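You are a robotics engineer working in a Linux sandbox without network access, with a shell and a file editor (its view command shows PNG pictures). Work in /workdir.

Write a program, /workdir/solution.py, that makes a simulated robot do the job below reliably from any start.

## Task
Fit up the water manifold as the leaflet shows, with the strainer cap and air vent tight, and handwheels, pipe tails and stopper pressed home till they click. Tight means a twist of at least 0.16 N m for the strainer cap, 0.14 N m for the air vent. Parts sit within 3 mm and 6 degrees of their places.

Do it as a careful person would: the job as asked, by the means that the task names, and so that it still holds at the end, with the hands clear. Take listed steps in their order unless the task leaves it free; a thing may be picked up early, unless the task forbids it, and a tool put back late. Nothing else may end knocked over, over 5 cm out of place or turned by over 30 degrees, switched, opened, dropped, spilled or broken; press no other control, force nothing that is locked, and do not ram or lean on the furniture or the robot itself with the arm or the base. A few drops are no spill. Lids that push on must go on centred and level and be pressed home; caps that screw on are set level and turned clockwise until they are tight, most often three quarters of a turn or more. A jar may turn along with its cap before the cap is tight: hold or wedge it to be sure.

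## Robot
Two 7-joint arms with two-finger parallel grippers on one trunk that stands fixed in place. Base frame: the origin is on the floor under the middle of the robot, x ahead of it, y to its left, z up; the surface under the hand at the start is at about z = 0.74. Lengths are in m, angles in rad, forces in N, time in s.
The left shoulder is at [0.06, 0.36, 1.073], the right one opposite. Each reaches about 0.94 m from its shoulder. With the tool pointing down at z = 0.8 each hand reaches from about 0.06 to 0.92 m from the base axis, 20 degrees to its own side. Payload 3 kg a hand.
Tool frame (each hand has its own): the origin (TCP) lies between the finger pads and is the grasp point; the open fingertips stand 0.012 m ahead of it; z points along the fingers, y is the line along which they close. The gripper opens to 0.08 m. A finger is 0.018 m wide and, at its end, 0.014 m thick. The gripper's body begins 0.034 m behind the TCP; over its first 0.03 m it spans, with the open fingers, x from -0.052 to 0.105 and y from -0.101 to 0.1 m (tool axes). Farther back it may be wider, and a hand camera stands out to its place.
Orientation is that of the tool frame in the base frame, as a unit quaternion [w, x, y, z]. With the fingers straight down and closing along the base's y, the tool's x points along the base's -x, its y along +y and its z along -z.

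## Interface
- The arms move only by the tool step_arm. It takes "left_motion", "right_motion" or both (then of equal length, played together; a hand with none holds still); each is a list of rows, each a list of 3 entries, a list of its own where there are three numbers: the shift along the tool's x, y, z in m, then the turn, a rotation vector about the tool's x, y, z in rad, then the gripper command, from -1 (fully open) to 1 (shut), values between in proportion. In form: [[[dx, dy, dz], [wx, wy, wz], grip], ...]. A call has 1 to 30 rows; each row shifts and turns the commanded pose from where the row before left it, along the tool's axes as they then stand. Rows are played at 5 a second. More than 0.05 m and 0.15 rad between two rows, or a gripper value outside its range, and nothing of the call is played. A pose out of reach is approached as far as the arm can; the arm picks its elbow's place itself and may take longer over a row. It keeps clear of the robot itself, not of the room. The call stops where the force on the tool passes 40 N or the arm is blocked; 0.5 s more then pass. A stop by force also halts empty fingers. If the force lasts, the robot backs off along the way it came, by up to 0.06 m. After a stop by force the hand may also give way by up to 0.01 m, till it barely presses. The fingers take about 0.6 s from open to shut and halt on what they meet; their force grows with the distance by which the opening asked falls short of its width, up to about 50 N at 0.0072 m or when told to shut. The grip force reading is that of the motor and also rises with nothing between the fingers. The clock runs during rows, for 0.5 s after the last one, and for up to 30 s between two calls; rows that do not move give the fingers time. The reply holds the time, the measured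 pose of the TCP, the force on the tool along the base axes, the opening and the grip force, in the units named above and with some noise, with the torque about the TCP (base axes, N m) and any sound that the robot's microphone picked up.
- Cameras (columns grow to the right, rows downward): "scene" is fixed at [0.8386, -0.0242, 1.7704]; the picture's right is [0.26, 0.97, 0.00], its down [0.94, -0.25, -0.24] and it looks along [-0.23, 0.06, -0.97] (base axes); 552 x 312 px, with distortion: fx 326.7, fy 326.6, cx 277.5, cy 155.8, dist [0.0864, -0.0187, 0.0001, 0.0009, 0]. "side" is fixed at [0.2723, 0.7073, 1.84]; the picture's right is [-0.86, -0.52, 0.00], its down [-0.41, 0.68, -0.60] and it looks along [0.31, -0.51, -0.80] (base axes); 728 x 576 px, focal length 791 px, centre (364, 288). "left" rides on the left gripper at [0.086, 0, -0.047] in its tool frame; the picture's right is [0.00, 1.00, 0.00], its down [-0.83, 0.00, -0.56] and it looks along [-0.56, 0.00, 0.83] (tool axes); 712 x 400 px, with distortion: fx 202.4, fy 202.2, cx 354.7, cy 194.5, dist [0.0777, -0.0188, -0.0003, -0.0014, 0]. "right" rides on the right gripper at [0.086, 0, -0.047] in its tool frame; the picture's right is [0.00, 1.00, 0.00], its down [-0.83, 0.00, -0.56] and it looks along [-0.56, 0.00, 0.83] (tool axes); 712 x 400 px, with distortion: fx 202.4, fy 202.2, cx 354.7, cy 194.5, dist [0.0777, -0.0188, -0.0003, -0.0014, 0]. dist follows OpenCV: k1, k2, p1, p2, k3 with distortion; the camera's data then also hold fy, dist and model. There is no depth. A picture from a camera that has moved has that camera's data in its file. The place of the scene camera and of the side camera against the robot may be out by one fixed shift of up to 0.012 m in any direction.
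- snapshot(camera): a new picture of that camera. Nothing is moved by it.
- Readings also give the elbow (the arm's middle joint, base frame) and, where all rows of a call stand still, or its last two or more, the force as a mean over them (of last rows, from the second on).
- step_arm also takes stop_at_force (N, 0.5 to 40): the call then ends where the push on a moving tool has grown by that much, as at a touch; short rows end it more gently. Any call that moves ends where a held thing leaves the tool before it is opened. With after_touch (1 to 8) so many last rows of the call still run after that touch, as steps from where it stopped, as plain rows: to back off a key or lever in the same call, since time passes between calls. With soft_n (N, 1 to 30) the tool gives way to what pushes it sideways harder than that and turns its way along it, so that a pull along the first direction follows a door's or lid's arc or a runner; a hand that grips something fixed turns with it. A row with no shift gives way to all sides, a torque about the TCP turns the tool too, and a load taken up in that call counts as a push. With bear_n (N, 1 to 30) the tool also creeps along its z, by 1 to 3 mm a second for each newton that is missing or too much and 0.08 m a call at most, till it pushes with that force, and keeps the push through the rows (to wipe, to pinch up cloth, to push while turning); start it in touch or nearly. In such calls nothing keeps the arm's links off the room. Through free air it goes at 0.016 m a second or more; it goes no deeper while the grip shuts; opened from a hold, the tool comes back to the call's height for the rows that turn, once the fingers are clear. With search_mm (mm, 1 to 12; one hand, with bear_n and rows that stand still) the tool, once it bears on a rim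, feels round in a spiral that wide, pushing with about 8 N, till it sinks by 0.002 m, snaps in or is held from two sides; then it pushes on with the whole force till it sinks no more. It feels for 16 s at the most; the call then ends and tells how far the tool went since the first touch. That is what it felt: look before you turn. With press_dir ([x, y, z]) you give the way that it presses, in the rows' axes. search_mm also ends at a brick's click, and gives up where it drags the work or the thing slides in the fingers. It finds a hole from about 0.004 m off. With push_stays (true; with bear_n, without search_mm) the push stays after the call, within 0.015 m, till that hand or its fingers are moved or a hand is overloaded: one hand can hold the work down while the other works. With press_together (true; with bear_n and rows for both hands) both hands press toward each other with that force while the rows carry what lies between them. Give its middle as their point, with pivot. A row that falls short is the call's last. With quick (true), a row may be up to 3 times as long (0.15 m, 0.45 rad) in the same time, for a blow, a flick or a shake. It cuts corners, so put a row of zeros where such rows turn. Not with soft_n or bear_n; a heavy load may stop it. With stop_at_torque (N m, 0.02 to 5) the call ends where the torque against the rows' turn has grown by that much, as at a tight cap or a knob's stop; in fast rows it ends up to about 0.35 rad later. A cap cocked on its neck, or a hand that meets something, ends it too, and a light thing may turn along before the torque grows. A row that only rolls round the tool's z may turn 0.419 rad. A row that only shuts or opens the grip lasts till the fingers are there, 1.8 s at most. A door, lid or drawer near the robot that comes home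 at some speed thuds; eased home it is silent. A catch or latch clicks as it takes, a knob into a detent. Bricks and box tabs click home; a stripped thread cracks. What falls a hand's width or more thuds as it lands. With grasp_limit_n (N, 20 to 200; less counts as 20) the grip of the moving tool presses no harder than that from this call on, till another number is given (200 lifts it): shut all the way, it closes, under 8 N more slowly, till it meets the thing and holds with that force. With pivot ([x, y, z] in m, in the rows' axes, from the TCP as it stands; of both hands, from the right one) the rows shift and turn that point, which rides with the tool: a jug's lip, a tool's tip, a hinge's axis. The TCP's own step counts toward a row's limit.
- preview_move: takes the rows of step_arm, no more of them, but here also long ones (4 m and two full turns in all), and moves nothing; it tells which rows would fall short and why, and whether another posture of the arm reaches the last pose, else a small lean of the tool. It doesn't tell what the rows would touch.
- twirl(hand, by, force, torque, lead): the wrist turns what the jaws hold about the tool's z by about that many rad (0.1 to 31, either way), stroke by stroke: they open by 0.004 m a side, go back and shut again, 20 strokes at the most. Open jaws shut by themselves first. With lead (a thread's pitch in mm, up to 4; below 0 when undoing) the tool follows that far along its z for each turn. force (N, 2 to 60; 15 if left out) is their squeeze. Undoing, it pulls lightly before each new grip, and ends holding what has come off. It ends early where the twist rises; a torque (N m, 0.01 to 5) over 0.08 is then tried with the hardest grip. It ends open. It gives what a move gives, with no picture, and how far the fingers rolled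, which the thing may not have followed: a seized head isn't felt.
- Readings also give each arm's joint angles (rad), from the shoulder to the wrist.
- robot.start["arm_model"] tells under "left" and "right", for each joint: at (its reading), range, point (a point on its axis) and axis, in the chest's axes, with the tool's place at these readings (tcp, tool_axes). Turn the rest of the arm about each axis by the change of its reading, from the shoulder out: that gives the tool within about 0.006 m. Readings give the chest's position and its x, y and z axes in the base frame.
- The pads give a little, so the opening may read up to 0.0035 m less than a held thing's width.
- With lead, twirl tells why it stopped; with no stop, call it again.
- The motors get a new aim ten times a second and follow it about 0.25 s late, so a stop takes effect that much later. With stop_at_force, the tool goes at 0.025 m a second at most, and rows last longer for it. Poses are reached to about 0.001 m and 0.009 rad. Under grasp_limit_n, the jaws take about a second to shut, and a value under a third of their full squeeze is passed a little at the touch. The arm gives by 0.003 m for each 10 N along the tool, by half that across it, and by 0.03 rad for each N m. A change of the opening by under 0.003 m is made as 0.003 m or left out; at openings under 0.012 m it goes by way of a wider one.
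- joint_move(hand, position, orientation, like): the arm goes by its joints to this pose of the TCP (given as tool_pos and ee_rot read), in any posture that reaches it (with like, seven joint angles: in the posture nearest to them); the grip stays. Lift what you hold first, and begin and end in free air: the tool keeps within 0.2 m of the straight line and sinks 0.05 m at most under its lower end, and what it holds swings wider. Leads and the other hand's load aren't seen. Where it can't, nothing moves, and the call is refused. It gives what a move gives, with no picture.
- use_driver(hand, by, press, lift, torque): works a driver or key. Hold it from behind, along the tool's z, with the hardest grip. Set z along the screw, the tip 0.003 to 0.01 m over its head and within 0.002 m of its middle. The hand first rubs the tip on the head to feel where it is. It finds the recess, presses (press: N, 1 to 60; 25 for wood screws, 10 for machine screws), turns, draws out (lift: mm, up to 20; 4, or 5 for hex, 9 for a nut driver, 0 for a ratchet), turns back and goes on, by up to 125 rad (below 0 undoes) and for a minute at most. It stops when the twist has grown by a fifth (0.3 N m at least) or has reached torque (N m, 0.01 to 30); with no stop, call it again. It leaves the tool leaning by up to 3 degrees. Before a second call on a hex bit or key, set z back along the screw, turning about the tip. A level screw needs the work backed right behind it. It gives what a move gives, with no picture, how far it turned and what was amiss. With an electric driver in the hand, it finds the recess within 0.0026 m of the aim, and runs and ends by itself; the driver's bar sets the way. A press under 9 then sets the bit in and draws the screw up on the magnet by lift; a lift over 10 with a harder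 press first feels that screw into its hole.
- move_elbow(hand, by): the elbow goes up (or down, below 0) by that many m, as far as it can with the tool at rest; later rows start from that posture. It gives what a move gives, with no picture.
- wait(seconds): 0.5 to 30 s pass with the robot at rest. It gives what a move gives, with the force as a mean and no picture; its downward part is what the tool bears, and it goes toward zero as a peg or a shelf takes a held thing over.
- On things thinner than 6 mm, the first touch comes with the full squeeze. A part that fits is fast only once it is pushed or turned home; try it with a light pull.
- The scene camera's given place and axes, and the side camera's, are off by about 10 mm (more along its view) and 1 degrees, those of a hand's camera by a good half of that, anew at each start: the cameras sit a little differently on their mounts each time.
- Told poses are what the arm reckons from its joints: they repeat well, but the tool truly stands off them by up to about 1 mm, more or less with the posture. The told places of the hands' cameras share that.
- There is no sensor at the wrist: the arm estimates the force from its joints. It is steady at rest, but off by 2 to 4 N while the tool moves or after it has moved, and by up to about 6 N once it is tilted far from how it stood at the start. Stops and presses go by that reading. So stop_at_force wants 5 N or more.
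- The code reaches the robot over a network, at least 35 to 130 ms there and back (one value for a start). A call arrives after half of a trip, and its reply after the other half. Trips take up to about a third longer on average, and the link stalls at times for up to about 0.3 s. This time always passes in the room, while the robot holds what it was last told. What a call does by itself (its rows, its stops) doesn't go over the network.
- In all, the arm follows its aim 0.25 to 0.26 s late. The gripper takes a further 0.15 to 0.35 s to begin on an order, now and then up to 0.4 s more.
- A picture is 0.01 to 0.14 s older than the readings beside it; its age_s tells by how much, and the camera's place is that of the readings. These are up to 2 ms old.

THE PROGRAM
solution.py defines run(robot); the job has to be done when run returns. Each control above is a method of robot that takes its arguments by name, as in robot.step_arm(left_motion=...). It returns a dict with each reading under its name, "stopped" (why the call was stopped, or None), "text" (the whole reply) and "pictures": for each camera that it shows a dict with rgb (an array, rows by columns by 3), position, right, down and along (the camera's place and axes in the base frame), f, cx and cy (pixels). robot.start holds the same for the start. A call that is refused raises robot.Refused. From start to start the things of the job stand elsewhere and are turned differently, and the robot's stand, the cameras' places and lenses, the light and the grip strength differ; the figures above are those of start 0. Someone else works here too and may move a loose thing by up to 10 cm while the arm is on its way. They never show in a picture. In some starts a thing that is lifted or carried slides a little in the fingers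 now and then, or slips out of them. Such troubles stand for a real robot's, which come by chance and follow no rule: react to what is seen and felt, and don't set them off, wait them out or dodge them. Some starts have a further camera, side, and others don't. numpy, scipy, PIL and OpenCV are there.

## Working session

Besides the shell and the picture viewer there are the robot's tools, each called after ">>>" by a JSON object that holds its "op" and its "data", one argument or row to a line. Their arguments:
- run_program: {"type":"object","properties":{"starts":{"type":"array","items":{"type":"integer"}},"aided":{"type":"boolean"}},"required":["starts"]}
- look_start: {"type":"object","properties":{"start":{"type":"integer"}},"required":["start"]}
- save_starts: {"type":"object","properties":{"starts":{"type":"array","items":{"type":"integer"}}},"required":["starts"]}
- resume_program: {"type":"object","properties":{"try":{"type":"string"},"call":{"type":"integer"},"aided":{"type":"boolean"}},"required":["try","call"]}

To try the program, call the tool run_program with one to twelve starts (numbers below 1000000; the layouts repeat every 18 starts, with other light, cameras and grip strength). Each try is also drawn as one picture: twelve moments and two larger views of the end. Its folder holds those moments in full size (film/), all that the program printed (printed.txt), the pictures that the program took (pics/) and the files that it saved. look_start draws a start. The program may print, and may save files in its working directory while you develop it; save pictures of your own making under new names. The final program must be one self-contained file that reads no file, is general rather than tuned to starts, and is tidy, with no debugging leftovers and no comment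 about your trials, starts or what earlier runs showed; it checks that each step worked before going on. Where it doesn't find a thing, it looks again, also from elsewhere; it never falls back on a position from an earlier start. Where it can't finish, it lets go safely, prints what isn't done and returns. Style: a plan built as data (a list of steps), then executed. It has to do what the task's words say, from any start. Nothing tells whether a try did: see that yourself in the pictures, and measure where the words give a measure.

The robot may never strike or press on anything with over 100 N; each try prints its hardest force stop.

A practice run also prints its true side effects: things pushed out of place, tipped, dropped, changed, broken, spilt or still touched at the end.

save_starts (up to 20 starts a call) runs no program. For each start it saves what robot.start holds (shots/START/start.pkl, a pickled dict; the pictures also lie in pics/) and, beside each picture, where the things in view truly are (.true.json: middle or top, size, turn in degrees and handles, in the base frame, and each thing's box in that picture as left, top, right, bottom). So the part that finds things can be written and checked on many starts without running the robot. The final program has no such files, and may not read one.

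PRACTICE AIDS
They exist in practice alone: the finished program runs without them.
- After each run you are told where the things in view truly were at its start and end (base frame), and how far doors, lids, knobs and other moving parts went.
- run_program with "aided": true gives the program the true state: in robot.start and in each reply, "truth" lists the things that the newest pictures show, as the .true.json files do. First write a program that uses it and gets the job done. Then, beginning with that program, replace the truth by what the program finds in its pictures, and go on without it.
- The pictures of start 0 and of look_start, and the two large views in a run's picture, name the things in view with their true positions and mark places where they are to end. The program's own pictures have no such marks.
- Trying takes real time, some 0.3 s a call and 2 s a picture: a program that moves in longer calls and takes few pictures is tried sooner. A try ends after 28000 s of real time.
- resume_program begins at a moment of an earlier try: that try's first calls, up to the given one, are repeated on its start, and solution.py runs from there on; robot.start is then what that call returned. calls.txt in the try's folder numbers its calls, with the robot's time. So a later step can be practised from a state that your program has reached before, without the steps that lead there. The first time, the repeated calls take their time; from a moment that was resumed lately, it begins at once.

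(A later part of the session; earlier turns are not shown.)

```bash
cd /workdir; ls; ls runs 2>/dev/null | tail -5; cat dev/lg.sh; wc -l src/*.py
```

```text
build.sh
dev
pics
runs
shots
solution.py
src
start0
tmp
039_start137
039_start155
039_start173
039_start191
039_start209
# usage: lg.sh run start [from-pattern] [lines]
f=$(ls -d /workdir/runs/$(printf %03d $1)_start$2)/log.txt
sed -n "/${3:-.}/,\$p" $f | grep -v "{} .*\['stops so far[^']*'\]$" | sed "s/'stops so far[^']*',\? \?//" | uniq | sed -e 's/step_arm //; s/stop_at_force/saf/; s/ \+/ /g; s/stopped in row/row/; s/ (left hand)//; s/ (right hand)//; s/measure_manifold/mm/; s/ off \[.*//; s/ z\[0. 0. 1.\]//; s/| vs truth/T/' | cut -c1-${W:-170} | head -${4:-60}
    60 src/a_geom.py
   257 src/b_view.py
   223 src/c_shapes.py
   294 src/d_things.py
   161 src/e_scene.py
   208 src/f_arm.py
   771 src/g_job.py
  1974 total
```

```bash
cd /workdir; cat src/g_job.py | sed -n 1,400p
```

```text
# ---------------------------------------------------------------- the plan

@dataclass(frozen=True)
class Step:
    """Fit a part to a seat, whose mouth is given in the manifold's axes.

    means: "lower", "screw" or "press". entered, home: how far its foot lies under the mouth
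    once it has found the seat, and at the end. twist: what counts as tight.
    """
    part: str
    mouth: np.ndarray
    means: str
    entered: float
    home: float
    twist: float = 0.0


def leaflet_plan():
    """The leaflet's pictures in their order; within a picture the order of the steps is free."""
    colours = ("blue", "green", "yellow", "black")
    plugs = [f"{colour} pipe tail" for colour in colours[:3]] + ["stopper"]
    return [
        [Step("strainer", POT, "lower", 40 * MM, 40 * MM)],
        [Step("strainer cap", POT, "screw", 3 * MM, 8 * MM, twist=0.16), Step("air vent", STUD, "screw", 4 * MM, 10 * MM, twist=0.14)],
        [Step(f"{colour} handwheel", spindle, "press", 9 * MM, 10.5 * MM) for colour, spindle in zip(colours, SPINDLES)],
        [Step(plugs[k], OUTLETS[k], "press", 19 * MM, 20.5 * MM) for k in (0, 1, 3, 2)],
    ]


# Where the left hand looks from (x, y, z, yaw, pitch); the right hand mirrors them.
SURVEY = [(0.55, 0.42, 0.95, 0, -30), (0.70, 0.42, 0.95, 0, -5), (0.68, 0.32, 0.95, 70, -20), (0.68, 0.22, 0.95, -80, -15),
          (0.68, 0.06, 0.95, 0, 0), (0.55, 0.10, 0.95, -40, -25), (0.55, 0.20, 0.93, 60, 10)]
SECOND_SURVEY = [(0.50, 0.30, 0.95, -70, -20), (0.78, 0.40, 0.96, -20, 0), (0.72, 0.45, 0.95, 90, -10), (0.72, 0.15, 0.96, -140, -10),
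                 (0.60, 0.0, 0.95, 30, -15)]
PARK = (0.45, 0.50, 1.05, 0, 0)
HOVER = 0.06
SLIDE = 0.016
ROLL = 0.014
YAWS = range(0, 360, 10)
EASY = 4
SEATED = 3.5 * MM
OVER_SPINDLES = TABLE + SPINDLES[0][2] + 14 * MM
SETBACKS = 6


# ---------------------------------------------------------------- choosing grips

@dataclass
class Grip:
    cost: float
    arm: Arm
    tool: Pose
    width: float
    opening: float


def cheapest(options):
    return min((option for option in options if option.cost < math.inf), key=lambda option: option.cost, default=None)


def pinch(shape, hold):
    """The width at which the pads meet a part that sits so in the tool, or None if they would meet it badly."""
    if abs(hold.axis[1]) > 0.9:
        return shape.length
    heights = np.arange(0.5 * MM, shape.length, MM)
    local = hold @ (heights[:, None] * UP)
    radii = shape.radii(heights)[(abs(local[:, 0]) < 9 * MM) & (local[:, 2] > -8 * MM) & (local[:, 2] < 11 * MM)]
    if np.sum(radii > radii.max(initial=0) - 0.6 * MM) < 6:
        return None
    return 2 * radii.max() if gap(hand_boxes(2 * radii.max() + 2 * MM), hold @ shape.skin - 1.2 * MM * UP) > -0.6 * MM else None


def standing_heights(part):
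    """Where along it a part that stands on either end is gripped."""
    return part.shape.grip + np.array([0, 3]) * MM if upright(part.pose) else part.shape.give + np.array([-6.5, -3.5, 6]) * MM


def tilt_of(axis):
    return math.degrees(math.acos(np.clip(axis[2], -1, 1)))


def heading(axis):
    return math.degrees(math.atan2(axis[1], axis[0]))


class Planner:
    """Works out where the tools can go, given what is known about the table."""

    def __init__(self, scene, arms):
        self.scene, self.arms = scene, arms

    def headroom(self, tool, opening):
        corners = tool @ box_points(hand_boxes(opening))
        return np.min(corners[:, 2] - self.scene.ground(corners, 4 * MM))

    @staticmethod
    def grip(arm, tool, width, obstacles):
        """The arm's grip of this width at this pose, with the opening that suits the room there; it costs more the harder it is."""
        strain = arm.strain(tool) + arm.strain(tool.shifted(HOVER * UP)) / 4
        strain += 0.1 * angle_between(arm.pose, tool) + 0.3 * np.linalg.norm(arm.pose.place - tool.place)
        best = Grip(math.inf, arm, tool, width, width)
        if strain == math.inf or not arm.wrist_clears(tool, obstacles):
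            return best
        local = tool.inverse() @ obstacles
        for spare in (8 * MM, 5 * MM, 3 * MM):
            opening = min(0.08, width + 2 * spare)
            clear = min(gap(hand_boxes(opening), local), gap(hand_boxes(width), local))
            if clear > MM:
                best = cheapest([best, Grip(strain + 2 * MM / min(clear, spare) + MM / clear, arm, tool, width, opening)])
            if clear > 8 * MM:
                break
        return best

    def grips(self, part, heights, pitches, yaws=YAWS, shallow=0.0, obstacles=None):
        """Grips whose fingers close across the part at these heights."""
        obstacles = self.scene.obstacles(part) if obstacles is None else obstacles
        obstacles = obstacles[np.linalg.norm(obstacles - part.middle(), axis=1) < 0.38]
        for height, pitch in itertools.product(heights, pitches):
            point, width = part.pose @ (UP * height), None
            for yaw in yaws:
                axes = tool_axes(yaw, pitch)
                if not lying(part.pose):
                    axes = turn(np.cross(UP, part.pose.axis * np.sign(part.pose.axis[2]))) @ axes
                back = max(shallow, (1.5 * MM - self.headroom(Pose(point, axes), 2 * part.shape.radius + 0.01)) / -axes[2, 2])
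                tool = Pose(point - back * axes[:, 2], axes)
                if width is None or back > shallow:
                    width = pinch(part.shape, tool.inverse() @ part.pose)
                for arm in self.arms if width and back < 9 * MM else ():
                    grip = self.grip(arm, tool, width, obstacles)
                    if grip.cost < math.inf:
                        yield replace(grip, cost=grip.cost + abs(pitch) / 20 + back / (6 * MM))

    def placing(self, arm, part, hold, width, target):
        """The best grip for putting the part, held so, at the upright target."""
        obstacles = self.scene.obstacles(part)
        obstacles = obstacles[np.linalg.norm(obstacles - target.place, axis=1) < 0.38]
        tools = [target @ Pose(np.zeros(3), turn(UP * angle)) @ hold.inverse() for angle in np.radians(YAWS)]
        return cheapest(self.grip(arm, tool, width, obstacles) for tool in tools if self.headroom(tool, width + 0.01) > 0.5 * MM)

    def seat(self, step):
        return standing(self.scene.manifold @ (step.mouth - UP * step.home))

    def fitting_grip(self, part, step):
        """A grip with which one arm can take the standing part and fit it, too."""
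        best = {}
        for pitch in (0,) if step.means == "screw" else (0, 10, 20, 30):
            for grip in self.grips(part, [part.shape.grip], [pitch]):
                best[grip.arm, pitch] = min(best.get((grip.arm, pitch), grip), grip, key=lambda each: each.cost)
        options = []
        for grip in best.values():
            placing = self.placing(grip.arm, part, grip.tool.inverse() @ part.pose, grip.width, self.seat(step))
            if placing:
                options.append(replace(grip, cost=grip.cost + placing.cost))
        return cheapest(options)

    def fitting_cost(self, arm, part, step):
        """How well this arm could fit the part if it stood within easy reach."""
        costs = [math.inf]
        for pitch in (0,) if step.means == "screw" else (0, 10, 20, 30):
            hold = Pose(UP * part.shape.grip, tool_axes(0, pitch)).inverse()
            placing = self.placing(arm, part, hold, 2 * part.shape.radius, self.seat(step))
            costs += [placing.cost + pitch / 20] if placing else []
        return min(costs)

    def giving_grip(self, part):
        """A grip near the foot that leaves the top to the other hand."""
        if not lying(part.pose):
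            return cheapest(self.grips(part, [part.shape.give - 3.5 * MM], [0]))
        yaw, pitch = heading(part.pose.axis), 90 - tilt_of(part.pose.axis)
        return cheapest(self.grips(part, [part.shape.give, part.shape.give - 4 * MM], [pitch, pitch + 10, pitch + 20], [yaw]))

    def plain_grip(self, part, obstacles=None):
        """A grip that will move the part: steep and deep if that is easy, else leaning further, or with the fingertips only."""
        shape, yaw, options = part.shape, heading(part.pose.axis), []
        for pitches, shallow in ((0, 10, 20), 0), ((-50, -40, -30, -20, -10, 30, 40, 50), 0), (range(-50, 51, 5), 7 * MM):
            if lying(part.pose):
                options += self.grips(part, np.linspace(4 * MM, shape.length - 4 * MM, 7), pitches, [yaw, yaw + 180], shallow, obstacles)
                ends = self.grips(part, [shape.length / 2] if shape.length < 0.065 else [], pitches, [yaw + 90, yaw - 90], shallow, obstacles)
                options += [replace(grip, cost=grip.cost + 2) for grip in ends]
            else:
                options += self.grips(part, standing_heights(part), pitches, YAWS, shallow, obstacles)
            if any(grip.cost < EASY for grip in options):
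                break
        return cheapest(options)

    def skew_grips(self, part, obstacles):
        """Grips that stand askew over a lying part, which swings into line as the fingers shut and must strike nothing."""
        for height, skew in itertools.product(np.linspace(0.25, 0.75, 4) * part.shape.length, np.radians((20, -20, 35, -35))):
            point = part.pose @ (UP * height)
            swung = replace(part, pose=Pose(point, turn(UP * skew)) @ part.pose.shifted(-point))
            if swung.room(obstacles) < 2 * MM:
                continue
            yaw = heading(swung.pose.axis)
            for grip in self.grips(swung, [height], range(-40, 51, 10), [yaw, yaw + 180], 2 * MM, obstacles):
                wide = self.grip(grip.arm, grip.tool, grip.width / math.cos(skew) + 0.02 * abs(math.tan(skew)), obstacles)
                if gap(hand_boxes(wide.opening), grip.tool.inverse() @ part.pose @ part.shape.skin) > 1.5 * MM:
                    yield replace(grip, cost=grip.cost + wide.cost + 4 * abs(skew), opening=wide.opening)

    def far_grips(self, part, obstacles):
        """Grips with the arm stretched out to a standing part; so few poses will do there that they are tried in fine steps."""
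        nearest = min((arm.shoulder - part.pose.place for arm in self.arms), key=np.linalg.norm)
        for shallow in (0, 3 * MM, 6 * MM):
            yield from self.grips(part, standing_heights(part), range(-46, -9, 2), heading(nearest) + np.arange(-30, 31, 2), shallow, obstacles)

    def any_grip(self, part):
        """A plain grip, else a skew or a far one; at a pinch the hand may dent the cloth."""
        for dent in (0.0, 0.03, 0.06):
            obstacles = self.scene.obstacles(part, dent)
            grip = self.plain_grip(part, obstacles)
            if lying(part.pose):
                grip = grip or cheapest(self.skew_grips(part, obstacles))
            elif not grip or grip.cost > EASY:
                grip = cheapest(filter(None, [grip, *self.far_grips(part, obstacles)]))
            if grip:
                return grip
        return None

    def bearing(self, contact, stroke, obstacles):
        """The best way to set shut fingertips on this point and make the stroke: flat if there is room, else on their edge."""
        options = []
        for arm, yaw, pitch in itertools.product(self.arms, YAWS, (0, 10, 20)):
            tool = Pose(contact, tool_axes(yaw, pitch)) @ standing(np.array([-9 * np.sign(pitch), 0, -12]) * MM)
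            start, end = (self.grip(arm, each, 0, obstacles) for each in (tool, tool.shifted(stroke)))
            options.append(replace(start, cost=start.cost + end.cost + pitch / 5))
        return cheapest(options)

    def drag(self, part):
        """How the fingertips can roll and slide a lying part toward a spot where it can be gripped.

        Gives their pose, their stroke and how far the part goes: as far as it rolls, that is half the stroke.
        """
        axis, obstacles = unit(part.pose.axis * [1, 1, 0]), self.scene.obstacles(part, 0.06)
        obstacles = obstacles[np.linalg.norm(obstacles - part.middle(), axis=1) < 0.38]
        for far, angle in itertools.product((0.028, 0.045, 0.065), np.radians((0, 180, 45, -45, 135, -135, 90, -90))):
            by = far * turn(UP * angle) @ axis
            rise = self.scene.ground(part.spine() + by).max() - self.scene.ground(part.spine()).max()
            room = min(part.shifted(share * by).room(obstacles) for share in (0.5, 1))
            if rise > 0 or room < 0 or not self.plain_grip(part.shifted(by + rise * UP), obstacles):
                continue
            by *= ROLL / max(ROLL, far * abs(math.sin(angle)))
            across = by - axis * (axis @ by)
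            for point in part.spine()[[6, 3, 8, 1, 10]]:
                if grip := self.bearing(point + UP * part.shape.radius - across / 2, by + across, obstacles):
                    return grip, by + across, by
        raise Trouble(f"the fingers cannot get at the {part.name}")

    def within_grasp(self, part):
        grip = part.pose and self.plain_grip(part)
        return grip and grip.cost < EASY

    def resting(self, arm, next_arm):
        """Where the held part is put down for the next arm: upright if the grip allows it, else in any way that it can rest."""
        part, obstacles = arm.held, self.scene.obstacles()
        spots, room = self.scene.free_spots()
        costs = 0.06 / np.minimum(room, 0.09) + np.linalg.norm(spots - arm.pose.place, axis=1)
        for each in (arm, next_arm):
            far = np.linalg.norm((spots - each.shoulder)[:, :2], axis=1)
            costs += 20 * np.maximum(0, far - 0.73) + 20 * np.maximum(0, 0.56 - far)
        for tilt in (0, *(90 - math.degrees(rise) for rise in part.shape.lying), 90, 180):
            pitch = min(np.arange(-50, 70, 0.5), key=lambda each: abs(tilt_of(tool_axes(0, each) @ arm.hold.axis) - tilt) + abs(each) / 10)
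            if abs(tilt_of(tool_axes(0, pitch) @ arm.hold.axis) - tilt) > 4:
                continue
            options = []
            for index, yaw in itertools.product(np.argsort(costs)[:120:8], YAWS[::2]):
                axes = tool_axes(yaw, pitch) @ arm.hold.axes
                spot, axis = spots[index], axes[:, 2]
                target = Pose((spot - axis * part.shape.length / 2) * [1, 1, 0] + UP * (spot[2] + part.shape.lowest(axis[2])), axes)
                tool = target @ arm.hold.inverse()
                drop = max(0.0, MM - self.headroom(tool, arm.width + 0.016))
                if drop < (6 * MM if lying(target) else MM) and arm.strain(tool) < math.inf:
                    grip = self.grip(arm, tool.shifted(drop * UP), arm.width, obstacles)
                    options.append((grip.cost + costs[index], grip, replace(part, pose=target)))
            grips = []
            for cost, grip, placed in sorted(options, key=lambda option: option[0]):
                if cost < min((each.cost - 1 for each in grips), default=math.inf) and placed.room(obstacles) > 6 * MM:
                    then = self.giving_grip(placed) if tilt else cheapest(
                        each for each in self.grips(placed, [part.shape.grip], [0], YAWS[::3]) if each.arm is next_arm)
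                    grips += [replace(grip, cost=cost + then.cost)] if then else []
            if grips:
                return cheapest(grips)
        raise Trouble(f"there is no room to put the {part.name} down")

    def handing(self, giver, taker):
        """Where the two tools meet to pass the held part: (cost, giver's tool, the taker's tool in the part's axes, opening)."""
        part, shape = giver.held, giver.held.shape
        giving = giver.hold.inverse() @ box_points(hand_boxes(giver.width), 4 * MM)
        takes = []
        for yaw in heading(giver.hold.inverse().axes[:, 1]) + np.arange(0, 360, 90):
            for height in max(shape.grip, shape.give + 0.02) + np.arange(0, 12, 1.5) * MM:
                take = Pose(UP * height, tool_axes(yaw))
                width = pinch(shape, take.inverse())
                if width and min(gap(hand_boxes(width + extra), take.inverse() @ giving) for extra in (0, 0.008, 0.016)) > 2.5 * MM:
                    takes.append((take, width))
                    break
        obstacles, options = self.scene.obstacles(part), []
        for rise, angle in itertools.product(np.radians((0, 15, 30, 45, 60)), np.radians(range(0, 360, 30))):
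            axes = along(UP, np.array([0, taker.side * math.cos(rise), math.sin(rise)])).axes @ turn(UP * angle)
            for (take, width), height in itertools.product(takes, (0.88, 0.92, 0.96, 1.0)):
                pose = Pose(np.array([0.53, 0, height]), axes)
                tools = (giver, pose @ giver.hold.inverse()), (taker, pose @ take)
                cost = sum(arm.strain(tool) + (1 + tool.axis[2]) ** 2 for arm, tool in tools) + 8 * (height - 0.88)
                options.append((cost, tools, take, width))
        for cost, tools, take, width in sorted(options, key=lambda option: option[0]):
            if cost < math.inf and all(gap(hand_boxes(0.06), each.inverse() @ obstacles) > 0.02 and self.headroom(each, 0.06) > 0.03
                                       for _, tool in tools for each in (tool, tool.shifted(-HOVER * tool.axis))):
                return tools[0][1], take, width
        raise Trouble(f"there is no way to pass the {part.name} to the other hand")

    def route(self, arm, end, obstacles):
        """Poses that lead up, across as low as is clear, and down to the end."""
        start, boxes = arm.pose, hand_boxes(arm.opening)
        if arm.held:
            load = arm.hold @ arm.held.shape.skin
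            boxes = np.vstack([boxes, [[load.min(0), load.max(0) + SLIDE * UP]]])
        corners = box_points(boxes)
        for height in np.arange(min(max(start.place[2], end.place[2]), 0.95), 1.2, 0.015):
            rising, sinking = ([arm.eased(each) for each in straight(pose, pose.shifted(UP * max(0.0, height - pose.place[2])))]
                               for pose in (start, end))
            first, last = rising[-1], sinking[-1]
            across = arm.path(first, last)
            if all(gap(boxes, pose.inverse() @ obstacles) > 0.014 and (pose @ corners)[:, 2].min() > BOARD_TOP + 0.014
                   and arm.wrist_clears(pose, obstacles) for pose in [first] + across + arm.path(first, last, 0.015)):
                return joined([start] + rising + across + sinking[-2::-1] + [end])
        raise Trouble(f"the {arm.hand} hand has no clear way to its next pose")


# ---------------------------------------------------------------- doing the job

class Fitter:
    def __init__(self, robot):
        self.rig = Rig(robot)
        self.arms = [Arm(self.rig, hand) for hand in HANDS]
        self.scene = Scene(make_parts())
        self.planner = Planner(self.scene, self.arms)
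        self.parts = {part.name: part for part in self.scene.parts}
        self.drawn = np.zeros(3)

    def other(self, arm):
        return self.arms[arm is self.arms[0]]

    # ---- moving

    @staticmethod
    def station(arm, x, y, z, yaw, pitch):
        return Pose(np.array([x, arm.side * y, z]), tool_axes(arm.side * yaw, pitch))

    def travel(self, arm, end):
        """Takes the tool to a pose in free air, over whatever is in between."""
        end, known = arm.eased(end), self.scene.leaflet is not None
        for _ in range(4):
            stopped = arm.play(self.planner.route(arm, end, self.scene.obstacles(arm.held)) if known else arm.path(arm.pose, end))
            if np.linalg.norm(arm.pose.place - end.place) < 6 * MM and angle_between(arm.pose, end) < 0.03:
                return
            if stopped and ("force" in stopped or "outside" in stopped):
                break
            arm.mend_posture()
        raise Trouble(f"the {arm.hand} hand did not get to its pose ({stopped})")

    def park(self, arm):
        home = self.station(arm, *PARK)
        if np.linalg.norm(arm.pose.place - home.place) > 0.02:
            self.travel(arm, home)
            arm.mend_posture()

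    def alone(self, arm):
        self.park(self.other(arm))

    # ---- looking

    def tour(self, stations):
        views = []
        for arm in self.arms:
            self.alone(arm)
            arm.open(0.08)
            for station in stations:
                self.travel(arm, self.station(arm, *station))
                views.append(arm.look())
        return views

    def start(self):
        views = self.tour(SURVEY)
        cameras = [arm.camera for arm in self.arms]
        balance(views, cameras)
        calibrate(views, cameras)
        self.survey(views)

    def survey(self, views=None):
        """Reads the whole table afresh, from further places too if something is missing."""
        views = views or self.tour(SURVEY)
        self.scene.read(views)
        if not all(part.pose for part in self.scene.parts):
            more = self.tour(SECOND_SURVEY)
            self.scene.read(more + views)

    def circle_round(self, arm, point, count):
        """Pictures of a point from other sides."""
        views, obstacles = [], self.scene.obstacles(arm.held)
        facing = heading(-arm.pose.axes[:, 0])
```

```bash
cd /workdir; cat src/g_job.py | sed -n 400,771p
```

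```text
        facing = heading(-arm.pose.axes[:, 0])
        for swing in (70, -70, 140, -140, 35, -35, 0):
            tools = [Pose(point + UP * height - level(math.radians(facing + swing)) * back, tool_axes(facing + swing, pitch))
                     for back, pitch in ((0, 0), (0.06, 10), (0.12, 25)) for height in (0.11, 0.15)]
            tool = next((tool for tool in tools if arm.strain(tool) < 2 and gap(hand_boxes(0.08), tool.inverse() @ obstacles) > 0.02), None)
            if tool and len(views) < count:
                self.travel(arm, tool)
                views.append(arm.look())
        return views

    def confirm(self, arm, part):
        """Measures the part from close by; tells whether it is still about where it was."""
        before = part.pose
        views = [arm.look()]
        if lying(before):
            views += self.circle_round(arm, part.middle(), 1)
        shifts = grid(np.arange(-24, 25, 3) * MM, np.arange(-24, 25, 3) * MM, [0.0]).reshape(-1, 3)
        for more in (0, 2):
            views += self.circle_round(arm, part.middle(before), more)
            guesses = before, before.shifted(shifts[likeness(part, before, views, shifts).argmax()])
            pose = max((self.scene.settle(part, guess, views, (6, 3, 2)) for guess in guesses), key=lambda each: match(part, each, views))
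            if match(part, pose, views) > 0.75:
                part.pose = pose
                break
        else:
            self.scene.find([part], views, np.linalg.norm((FLOOR_PLAN - before.place)[..., :2], axis=2) < 0.16)
        return part.pose and np.linalg.norm(part.middle() - part.middle(before)) < 6 * MM and part.pose.axis @ before.axis > 0.98

    @staticmethod
    def check_hold(arm, view):
        """Looks how a part that is held by its top now sits in the fingers; tells whether it has slid."""
        if arm.hold.axis[2] > -0.7:
            return False
        slid = slid_hold(arm.held, arm.hold, view)
        arm.hold = slid or arm.hold
        if arm.held.shape is TAIL:
            tool = Pose(view.tool_place, view.tool_axes)
            pose, spread = tool @ arm.hold, freedom((0.7, 0.5, 1), (0, 4, 0), tool.axes)
            arm.hold = tool.inverse() @ Pose(*refine([view], arm.held.probes, pose.place, pose.axes, spread, pivot=arm.hold.inverse().place))
        return bool(slid)

    def measure_manifold(self, arm, view):
        """Takes the manifold's place from this view, or from further ones if it is not where it was; tells whether this view did."""
        known = self.scene.manifold
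        view.screen(np.vstack([self.scene.obstacles()] + ([arm.pose @ arm.hold @ arm.held.shape.skin] if arm.held else [])))
        seen = Pose(*refine([view], manifold_probes, known.place, known.axes, freedom((4, 4, 0.5), (0.15, 0.15, 2)), (9, 5, 3, 2)))
        if manifold_fits(view, seen):
            self.scene.move_manifold(seen)
            return True
        view.screen(np.zeros((0, 3)))
        views = [view] + self.circle_round(arm, known.place + 0.1 * UP, 3)
        seen = find_manifold(views)
        for each in views:
            each.screen(seen @ known.inverse() @ self.scene.obstacles())
        if fit_score(views, manifold_probes, seen) < 0.4:
            raise Trouble("the manifold is not where it was")
        self.scene.move_manifold(seen)
        return False

    # ---- handling

    def take(self, grip, part):
        arm = grip.arm
        self.travel(arm, grip.tool.shifted(HOVER / 2 * UP))
        arm.open(grip.opening)
        stopped = arm.line(grip.tool, stop_at_force=9)
        if stopped and np.linalg.norm(arm.pose.place - grip.tool.place) > 2.5 * MM:
            raise Trouble(f"the fingers met something on the way down to the {part.name}")
        if not arm.shut(grip.width):
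            raise Trouble(f"the fingers shut at {arm.opening / MM:.0f} mm on the {part.name}")
        hold = arm.pose.inverse() @ part.pose
        if abs(hold.axis[1]) < 0.9:
            point = hold @ (UP * hold.inverse().place[2])
            axes = turn(np.cross(hold.axis, unit(hold.axis * [1, 0, 1]))) @ hold.axes
            hold = Pose(point * [1, 0, 1] - axes[:, 2] * hold.inverse().place[2], axes)
        part.unsure |= part.shape is TAIL and lying(part.pose)
        arm.held, arm.hold, arm.width, part.pose = part, hold, grip.width, None
        self.rig.clicked = False

    def drag(self, part):
        """Works a lying part out of a tight spot with the fingertips, and looks where it has gone."""
        grip, stroke, by = self.planner.drag(part)
        arm = grip.arm
        self.alone(arm)
        self.travel(arm, grip.tool.shifted(HOVER / 2 * UP))
        arm.open(0)
        arm.line(grip.tool, stop_at_force=6)
        arm.rest(4, bear_n=6, press_dir=arm.downward)
        arm.shift(stroke, stride=0.002, bear_n=6, press_dir=arm.downward)
        arm.shift(5 * MM * UP, stride=0.001)
        arm.shift(HOVER * UP)
        arm.open(0.08)
        part.pose = part.pose.shifted(by)
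        self.confirm(arm, part)

    def put_down(self, arm, next_arm):
        """Sets the held part on a free spot."""
        part = arm.held
        for _ in range(3):
            grip = self.planner.resting(arm, next_arm)
            self.travel(arm, grip.tool.shifted(UP * (SLIDE + 0.014)))
            before = arm.hold
            if not self.check_hold(arm, arm.look()) and angle_between(before, arm.hold) < 0.03:
                break
        arm.line(grip.tool.shifted(-0.01 * UP), stride=0.003, stop_at_force=5)
        part.pose = grip.tool @ arm.hold
        arm.open(grip.opening)
        arm.shift(HOVER * UP)

    @staticmethod
    def aligned(arm, target):
        """The tool pose, turned as little as may be from the present one, that brings the held part's foot and axis to the target's."""
        now = arm.pose @ arm.hold
        swing = np.cross(now.axis, target.axis)
        return Pose(target.place, turn(unit(swing) * math.asin(np.linalg.norm(swing))) @ now.axes) @ arm.hold.inverse()

    def hand_over(self, giver):
        """Passes the held part to the other hand, which takes it by the top."""
        part, taker = giver.held, self.other(giver)
        tool, take, width = self.planner.handing(giver, taker)
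        self.travel(giver, tool)
        taker.open(width + 0.016)
        meeting = giver.pose @ giver.hold @ take
        self.travel(taker, meeting.shifted(-0.14 * meeting.axis))
        taker.line(meeting.shifted(-0.03 * meeting.axis))
        if taker.line(meeting, stop_at_force=10) or not taker.shut(width):
            taker.open(width + 0.016)
            taker.shift(-0.14 * taker.pose.axis)
            raise Trouble(f"the {taker.hand} hand did not get hold of the {part.name}")
        taker.held, taker.hold, taker.width = part, take.inverse(), width
        giver.open(giver.width + 0.014)
        giver.shift(-0.1 * giver.pose.axis)
        self.park(giver)
        return taker

    def fetch(self, step):
        """Ends with the part upright in a hand that can fit it, and returns that arm.

        Returns None, with nothing touched, if a close look shows that the part is not as easy to get at as it seemed.
        """
        part, planner, fresh = self.parts[step.part], self.planner, False
        seemed_easy = planner.within_grasp(part)
        for _ in range(14):
            if part.pose is None:
                raise Trouble(f"the {part.name} is no longer where it was")
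            ready = planner.fitting_grip(part, step) if upright(part.pose) else planner.giving_grip(part)
            grip = ready or planner.any_grip(part)
            if not grip and lying(part.pose):
                self.drag(part)
                fresh = False
                continue
            if not grip:
                raise Trouble(f"the fingers cannot get at the {part.name}")
            arm = grip.arm
            self.alone(arm)
            if fresh is not arm:
                arm.open(0.08)
                self.travel(arm, grip.tool.shifted(HOVER * UP))
                fresh = self.confirm(arm, part) and arm
                if seemed_easy and part.pose and not planner.within_grasp(part):
                    return None
                seemed_easy = False
                continue
            axis, fresh = part.pose.axis, False
            fitter = min(self.arms, key=lambda each: planner.fitting_cost(each, part, step))
            self.take(grip, part)
            arm.shift(0.03 * UP)
            if ready and axis[2] > 0.95:
                return arm
            if ready:
                self.put_down(self.hand_over(arm), fitter)
            else:
                self.put_down(arm, fitter if axis[2] > 0.9 else arm)
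        raise Trouble(f"the {part.name} could not be brought into a hand")

    # ---- fitting

    def depth(self, arm, step):
        return (self.scene.manifold @ step.mouth - (arm.pose @ arm.hold).place)[2]

    def insert(self, arm, step):
        """Lowers the held part into its seat, feeling for it if it lands on the rim; returns the grip there."""
        part, measured = arm.held, False
        for _ in range(6):
            grip = self.planner.placing(arm, part, arm.hold, arm.width, self.planner.seat(step).shifted(2 * MM * UP))
            if not grip:
                raise Trouble(f"the hand has no room to fit the {part.name}")
            self.travel(arm, grip.tool.shifted(UP * (step.home + SLIDE + 0.012)))
            view = arm.look()
            self.check_hold(arm, view)
            measured = not measured and not self.measure_manifold(arm, view)
            if measured:
                continue
            tool = self.aligned(arm, standing(self.scene.manifold @ step.mouth))
            if angle_between(tool, arm.pose) > 0.06 or np.linalg.norm((tool.place - arm.pose.place)[:2]) > 0.008:
                continue
            for height in (7 * MM, 2 * MM, -step.home - 7 * MM):
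                if arm.line(tool.shifted(height * UP), stride=0.003, stop_at_force=6):
                    break
            if self.depth(arm, step) < min(step.entered / 2, step.entered - 1.5 * MM):
                arm.rest(bear_n=8, search_mm=3, press_dir=arm.downward)
                if step.entered > 0.01:
                    arm.shift(-UP * max(MM, step.home + 7 * MM - self.depth(arm, step)), stride=0.003, stop_at_force=6)
            if 0.65 * step.entered < self.depth(arm, step) < step.home + 4 * MM:
                return grip
            arm.shift(UP * (max(0.0, self.depth(arm, step)) + 0.016))
        raise Trouble(f"the {part.name} did not find its seat")

    def regrip(self, step):
        """Takes hold of a part that was left in its seat; returns the grip."""
        part = self.parts[step.part]
        grip = self.planner.fitting_grip(replace(part, pose=self.planner.seat(step)), step)
        if grip:
            self.alone(grip.arm)
            grip.arm.open(0.08)
            self.travel(grip.arm, grip.tool.shifted(0.05 * UP))
            grip = self.see_in_seat(grip.arm, step) is not None and self.planner.fitting_grip(part, step)
        if not grip:
            raise Trouble(f"the {part.name} is nowhere to be seen")
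        self.alone(grip.arm)
        self.take(grip, part)
        return grip

    def press_home(self, arm, step):
        """Presses harder and harder till the part clicks; if it never does, a light pull tells whether it is fast already."""
        for force, stride in (25, 0.002), (38, 0.002), (40, 0.005):
            aim = arm.pose.shifted(-UP * (0.028 + max(0.0, step.home - self.depth(arm, step))))
            if not arm.line(aim, stride, stop_at_force=force):
                arm.shift(arm.pose.place - aim.place)
            if self.rig.clicked:
                return
        if not arm.shift(8 * MM * UP, stride=0.0005, stop_at_force=8):
            if arm.held.unsure:
                arm.hold = arm.held.upended(arm.hold)
            raise Trouble(f"the {arm.held.name} did not click")
        arm.shift(-2 * MM * UP)

    def screw_tight(self, arm, step):
        """Catches the thread, then turns on, with the fingertips over the spindles, till the twist is well above what counts as tight."""
        part, stopped = arm.held, None
        lift = OVER_SPINDLES + step.home - self.depth(arm, step) - arm.pose.place[2]
        part.pose, arm.held = arm.pose @ arm.hold, None
        if lift > 0:
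            arm.twirl(2, 2 * step.twist)
            arm.shift(lift * UP)
        for _ in range(3):
            stopped = stopped or arm.twirl(31, 2 * step.twist)
        if "torque" not in (stopped or ""):
            raise Trouble(f"the {part.name} did not come tight: {stopped}")

    def draw_near(self, step):
        """Slides the manifold a little toward an arm if neither can reach a screwed seat from straight above."""
        seat = self.scene.manifold @ step.mouth
        toward = min(((arm.shoulder - seat) * [1, 1, 0] for arm in self.arms), key=np.linalg.norm)
        if np.linalg.norm(toward) < 0.792:
            return
        by = unit(toward) * min(np.linalg.norm(toward) - 0.782, 0.04 - np.linalg.norm(self.drawn))
        options = []
        for outlet in OUTLETS:
            handle = Part("outlet", OUTLET, "brass", standing(self.scene.manifold @ (outlet - UP * OUTLET.length)))
            obstacles = self.scene.obstacles()
            obstacles = obstacles[np.linalg.norm((obstacles - handle.pose.place)[:, :2], axis=1) > OUTLET.radius + 1.5 * MM]
            options += [replace(grip, cost=grip.cost + 5 * np.linalg.norm(outlet - step.mouth))
                        for grip in self.planner.grips(handle, [OUTLET.length], (0, 10, 20), obstacles=obstacles)]
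        grip = cheapest(options)
        if not grip:
            raise Trouble("the manifold is out of reach")
        arm, handle = grip.arm, self.scene.manifold.inverse() @ grip.tool
        self.alone(arm)
        arm.open(grip.opening)
        self.travel(arm, grip.tool.shifted(0.04 * UP))
        if not self.measure_manifold(arm, arm.look()):
            self.travel(arm, (self.scene.manifold @ handle).shifted(0.04 * UP))
        if arm.line(self.scene.manifold @ handle, stop_at_force=9) or not arm.shut(grip.width):
            raise Trouble("the fingers did not get hold of the manifold")
        before = arm.pose.place
        arm.shift(by, stride=0.005, stop_at_force=30)
        self.drawn += arm.pose.place - before
        self.scene.move_manifold(self.scene.manifold.shifted(arm.pose.place - before))
        arm.open(grip.opening)
        arm.shift(HOVER * UP)
        self.measure_manifold(arm, arm.look())

    def see_in_seat(self, arm, step):
        """Looks for the part in its seat; tells how far it stands above its place, or None if it is not there."""
        part, views = self.parts[step.part], [arm.look()]
        for more in (0, 2):
            views += self.circle_round(arm, self.planner.seat(step).place + UP * part.shape.length, more)
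            self.measure_manifold(arm, views[-1])
            for view in views:
                view.screen(self.scene.obstacles(part))
            rise = rise_in_seat(part, self.planner.seat(step), step.home, views)
            if rise is not None and abs(rise) < 0.7 * SEATED:
                break
        part.pose = None if rise is None else self.planner.seat(step).shifted(rise * UP)
        return rise

    def fit(self, step):
        """Does one step and sees that it worked, unless it turns out to be better left till later."""
        part = self.parts[step.part]
        if step.means == "screw":
            self.draw_near(step)
        if part.pose is None:
            grip = self.regrip(step)
        elif arm := self.fetch(step):
            grip = self.insert(arm, step)
        else:
            return
        arm = grip.arm
        if step.means == "press":
            self.press_home(arm, step)
        elif step.means == "screw":
            self.screw_tight(arm, step)
        arm.open(grip.opening)
        part.pose = self.planner.seat(step)
        arm.shift(0.05 * UP)
        arm.open(0.08)
        rise = self.see_in_seat(arm, step)
        if rise is None or rise > SEATED:
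            raise Trouble(f"the {part.name} is not seen at its place")
        part.pose, part.fitted = self.planner.seat(step), True

    def work_through(self, steps):
        """Does these steps, the easy ones first; after a setback it reads the table afresh and tries again."""
        setbacks, upset = 0, False
        while steps := [step for step in steps if not self.parts[step.part].fitted]:
            try:
                if upset:
                    self.let_go()
                    self.survey()
                    upset = False
                self.fit(next((step for step in steps if self.planner.within_grasp(self.parts[step.part])), steps[setbacks % len(steps)]))
            except Trouble as trouble:
                setbacks, upset = setbacks + 1, True
                if setbacks > SETBACKS:
                    raise
                print(f"Setback: {trouble}; trying again.")

    def let_go(self):
        """Puts down what the hands hold, and lifts them clear."""
        for arm in self.arms:
            if arm.held:
                try:
                    arm.shift(0.03 * UP)
                    self.alone(arm)
                    self.put_down(arm, arm)
                except Trouble:
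                    if arm.held:
                        arm.shift(UP * (TABLE - arm.pose.place[2]), stop_at_force=6)
            if arm.pose.place[2] < 0.9:
                arm.open(arm.opening + 0.008)
                arm.shift(0.05 * UP)

    def stand_back(self):
        self.let_go()
        for arm in self.arms:
            self.park(arm)


def run(robot):
    fitter, plan = Fitter(robot), leaflet_plan()
    try:
        try:
            fitter.start()
            for steps in plan:
                fitter.work_through(steps)
        finally:
            fitter.stand_back()
    except Trouble as trouble:
        print(f"Stopping: {trouble}.")
    missing = [part.name for part in fitter.scene.parts if not part.fitted]
    print("Not fitted: " + ", ".join(missing) + "." if missing else "The manifold is fitted up.")
```

```bash
cd /workdir; W=220 bash dev/lg.sh 39 137 "= strainer cap" 70
```

```text
[55|131] fit ==================== strainer cap
[58|138] confirm -> w17 True [770.02 244.35 747.8 ] 
[58|138] take left strainer cap [770. 244.4 767.8] yaw -0 tilt 0.0 cost 1.0 w 38/54
[61|145] . left {'saf': 9} [769.2 245. 767.5] F [0.6, 0.1, 0.4] o 0.0539 []
[65|151] check_hold -> w18 ok hold [ 0.3 0. 21.07] z[-0. -0. -1.] 
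[65|151] mm -> w18 0.77 [711.15 -53.94] yaw -90.60
[66|154] . left {'saf': 6} [746.9 66.4 831.2] F [0.4, -0.1, -1.4] o 0.0376 []
[67|156] . left {'saf': 6} [746.8 66.5 826.8] F [0.5, 0.0, -1.1] o 0.0376 []
[68|157] . left {'saf': 6} [745.8 66.3 821.3] F [1.9, -0.5, -0.5] o 0.0376 ['row 4 FORCE']
[68|157] depth -> 3.3 lateral [-0.62 -0.21] [747. 65.5 821.8] yaw -2 tilt 0.1
[69|164] . twirl left {'by': 2, 'force': 20, 'torque': 0.32, 'lead': 1.5} [746.9 70.1 820.6] F [-5.3, 4.8, 0.8] o 0.0568 ['fingers rolled: 2.007', 'strokes: 2']
[71|198] . twirl left {'by': 31, 'force': 20, 'torque': 0.32, 'lead': 1.5} [749.8 71.2 820.5] F [-0.2, 3.9, -4.2] o 0.0792 ['stopped FORCE', 'fingers rolled: 2.094', 'strokes: 2']
Setback: the strainer cap did not come tight: the force on the tool changed by as much as was asked; the commanded pose is now the measured one; trying again.
[73|200] survey 
[75|207] . left {} [551.1 425.2 949.2] F [2.6, -0.7, -1.5] o 0.0796 ['heard: thud']
[136|352] survey -> manifold [716.4 -10.64 740. ] strainer cap None; air vent [869.0, 143.0, 754.0]; stopper [654.0, -414.0, 759.0]; blue handwheel [611.0, 196.0, 762.0]; green handwheel [697.0, 314.0, 762.0]; yellow han
[136|352] fit ==================== air vent
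[143|397] confirm -> w44 True [845.51 129.12 753.19] z[0.86 0.51 0.01] 
[143|397] take left air vent [868.2 145.8 759.7] yaw -60 tilt 25.0 cost 7.6 w 56/72
[146|407] . left {'saf': 9} [867.5 146.2 759.8] F [0.6, -0.6, -1.1] o 0.0715 []
[148|410] put_down left for left
[150|414] check_hold -> w45 ok hold [ 0.72 -27.77 7.73] z[ 0. 1. -0.01] 
[151|418] . left {'saf': 5} [780.1 312. 768.1] F [0.8, 0.0, -0.8] o 0.0557 ['row 13 FORCE']
[153|420] put_down -> [781.1 311.4 828.6] yaw -40 tilt 0.1
[158|429] confirm -> w47 True [764.54 288.9 761.45] z[ 0.64 0.77 -0.01] 
[158|429] take left air vent [778. 305. 762.1] yaw 50 tilt 0.5 cost 0.6 w 28/44
[161|437] . left {'saf': 9} [776.9 306. 762. ] F [1.4, -0.4, 0.3] o 0.0436 []
[163|440] hand_over left
[163|440] handing -> [530.4 -14.1 895.5] yaw -90 tilt 50.2 take [ 0. 0. 47.] yaw -25 tilt 0.0
[169|458] . right {'saf': 10} [530.2 -32.3 913.7] F [2.8, 1.7, 1.0] o 0.044 []
[174|468] put_down right for right
[176|473] check_hold -> w48 ok hold [ 0. 0. 47.] z[ 0. 0. -1.] 
[177|477] . right {'saf': 5} [528.3 85.1 787.5] F [0.4, 1.3, 1.2] o 0.0271 ['row 13 FORCE']
[179|479] put_down -> [527.6 84.7 848.1] yaw 60 tilt 0.0
[182|482] confirm -> w49 True [526.67 83.73 739.83] 
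[182|482] take right air vent [526.7 83.7 778.8] yaw 60 tilt 0.0 cost 0.7 w 28/44
[185|488] . right {'saf': 9} [527.5 84.5 779.5] F [-1.4, -0.3, 0.6] o 0.044 []
[189|494] check_hold -> w50 ok hold [ 0.62 0. 39.74] z[ 0. 0. -1.] 
[189|494] mm -> w50 0.57 [714.12 -8.86] yaw -86.50
[190|497] . right {'saf': 6} [ 757.1 -130. 849.5] F [1.9, 0.2, 0.5] o 0.0273 []
[191|498] . right {'saf': 6} [ 757.2 -130.8 845.9] F [0.1, 0.6, 0.7] o 0.0273 []
[192|499] . right {'saf': 6} [ 757.2 -130.1 843.9] F [0.4, 0.4, 2.3] o 0.0273 ['row 3 FORCE']
[192|499] depth -> -0.9 lateral [-0.46 0.19] [ 756.7 -130.7 843.6] yaw 65 tilt 0.3
[193|504] . right {'bear_n': 8, 'search_mm': 3} [ 757.8 -134.4 838.3] F [-0.3, 2.0, 2.3] o 0.0273 ['the right tool went since the first touch: [0.0006, -0.0042, -0.0054]', 'row 2: it sank and bears again, or is held from
[193|504] depth -> 4.7 lateral [ 0.13 -3.65] [ 757.3 -135. 838. ] yaw 65 tilt 0.7
[194|571] . twirl right {'by': 31, 'force': 20, 'torque': 0.28, 'lead': 1.5} [ 758. -133.9 835.4] F [0.6, 1.2, 0.4] o 0.0425 ['fingers rolled: 18.675', 'strokes: 7']
[195|595] . twirl right {'by': 31, 'force': 20, 'torque': 0.28, 'lead': 1.5} [ 758. -134. 835.] F [0.6, 2.0, 1.0] o 0.0431 ['fingers rolled: 0.297', 'strokes: 2', 'stopped: the twist at the wrist rose to the torque asked
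[199|598] mm -> w51 0.45 [714.43 -8.84] yaw -86.73
[199|598] see_in_seat -> w51 rise -1.0 
[199|598] fit ==================== strainer cap
[199|598] regrip 
[210|627] mm -> w52 REFOUND 0.42 [717.38 -10.6 ] yaw -86.90
[223|668] mm -> w57 REFOUND 0.42 [717.13 -10.2 ] yaw -86.70
[223|668] see_in_seat -> w60 rise 10.2 
[223|668] take left strainer cap [745.2 111.6 826.2] yaw -150 tilt 0.0 cost 1.1 w 38/54
[226|678] . left {'saf': 9} [744.9 112.4 825.9] F [0.4, -0.3, 0.0] o 0.0539 []
[227|680] depth -> -2.2 lateral [ 0.43 -0.74] [745.6 110.7 826.7] yaw -150 tilt 0.4
[228|695] . twirl left {'by': 2, 'force': 20, 'torque': 0.32, 'lead': 1.5} [744.6 111.5 825.7] F [0.9, 0.1, -0.2] o 0.057 ['fingers rolled: 2.007', 'strokes: 2']
[230|771] . twirl left {'by': 31, 'force': 20, 'torque': 0.32, 'lead': 1.5} [744.4 111.3 832.6] F [2.0, -0.3, -1.0] o 0.0583 ['fingers rolled: 13.16', 'strokes: 7', 'stopped: the twist at the wrist rose to the torque ask
[241|794] mm -> w61 REFOUND 0.19 [717. -10.12] yaw -86.91
[245|807] mm -> w66 0.55 [715.7 -10.19] yaw -86.17
[245|807] see_in_seat -> w66 rise 6.5 
Setback: the strainer cap is not seen at its place; trying again.
[245|807] survey 
[307|959] survey -> manifold [716.2 -10.46 740. ] strainer cap None; stopper [654.0, -414.0, 758.0]; blue handwheel [611.0, 196.0, 762.0]; green handwheel [696.0, 314.0, 762.0]; yellow handwheel [668.0, 395.0, 754.0]; bl
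[307|959] fit ==================== strainer cap
[307|959] regrip 
[318|1012] mm -> w91 REFOUND 0.35 [717.1 -10.41] yaw -86.77
[331|1054] mm -> w96 REFOUND 0.35 [716.87 -9.99] yaw -86.63
[331|1054] see_in_seat -> w99 rise 6.8 
```

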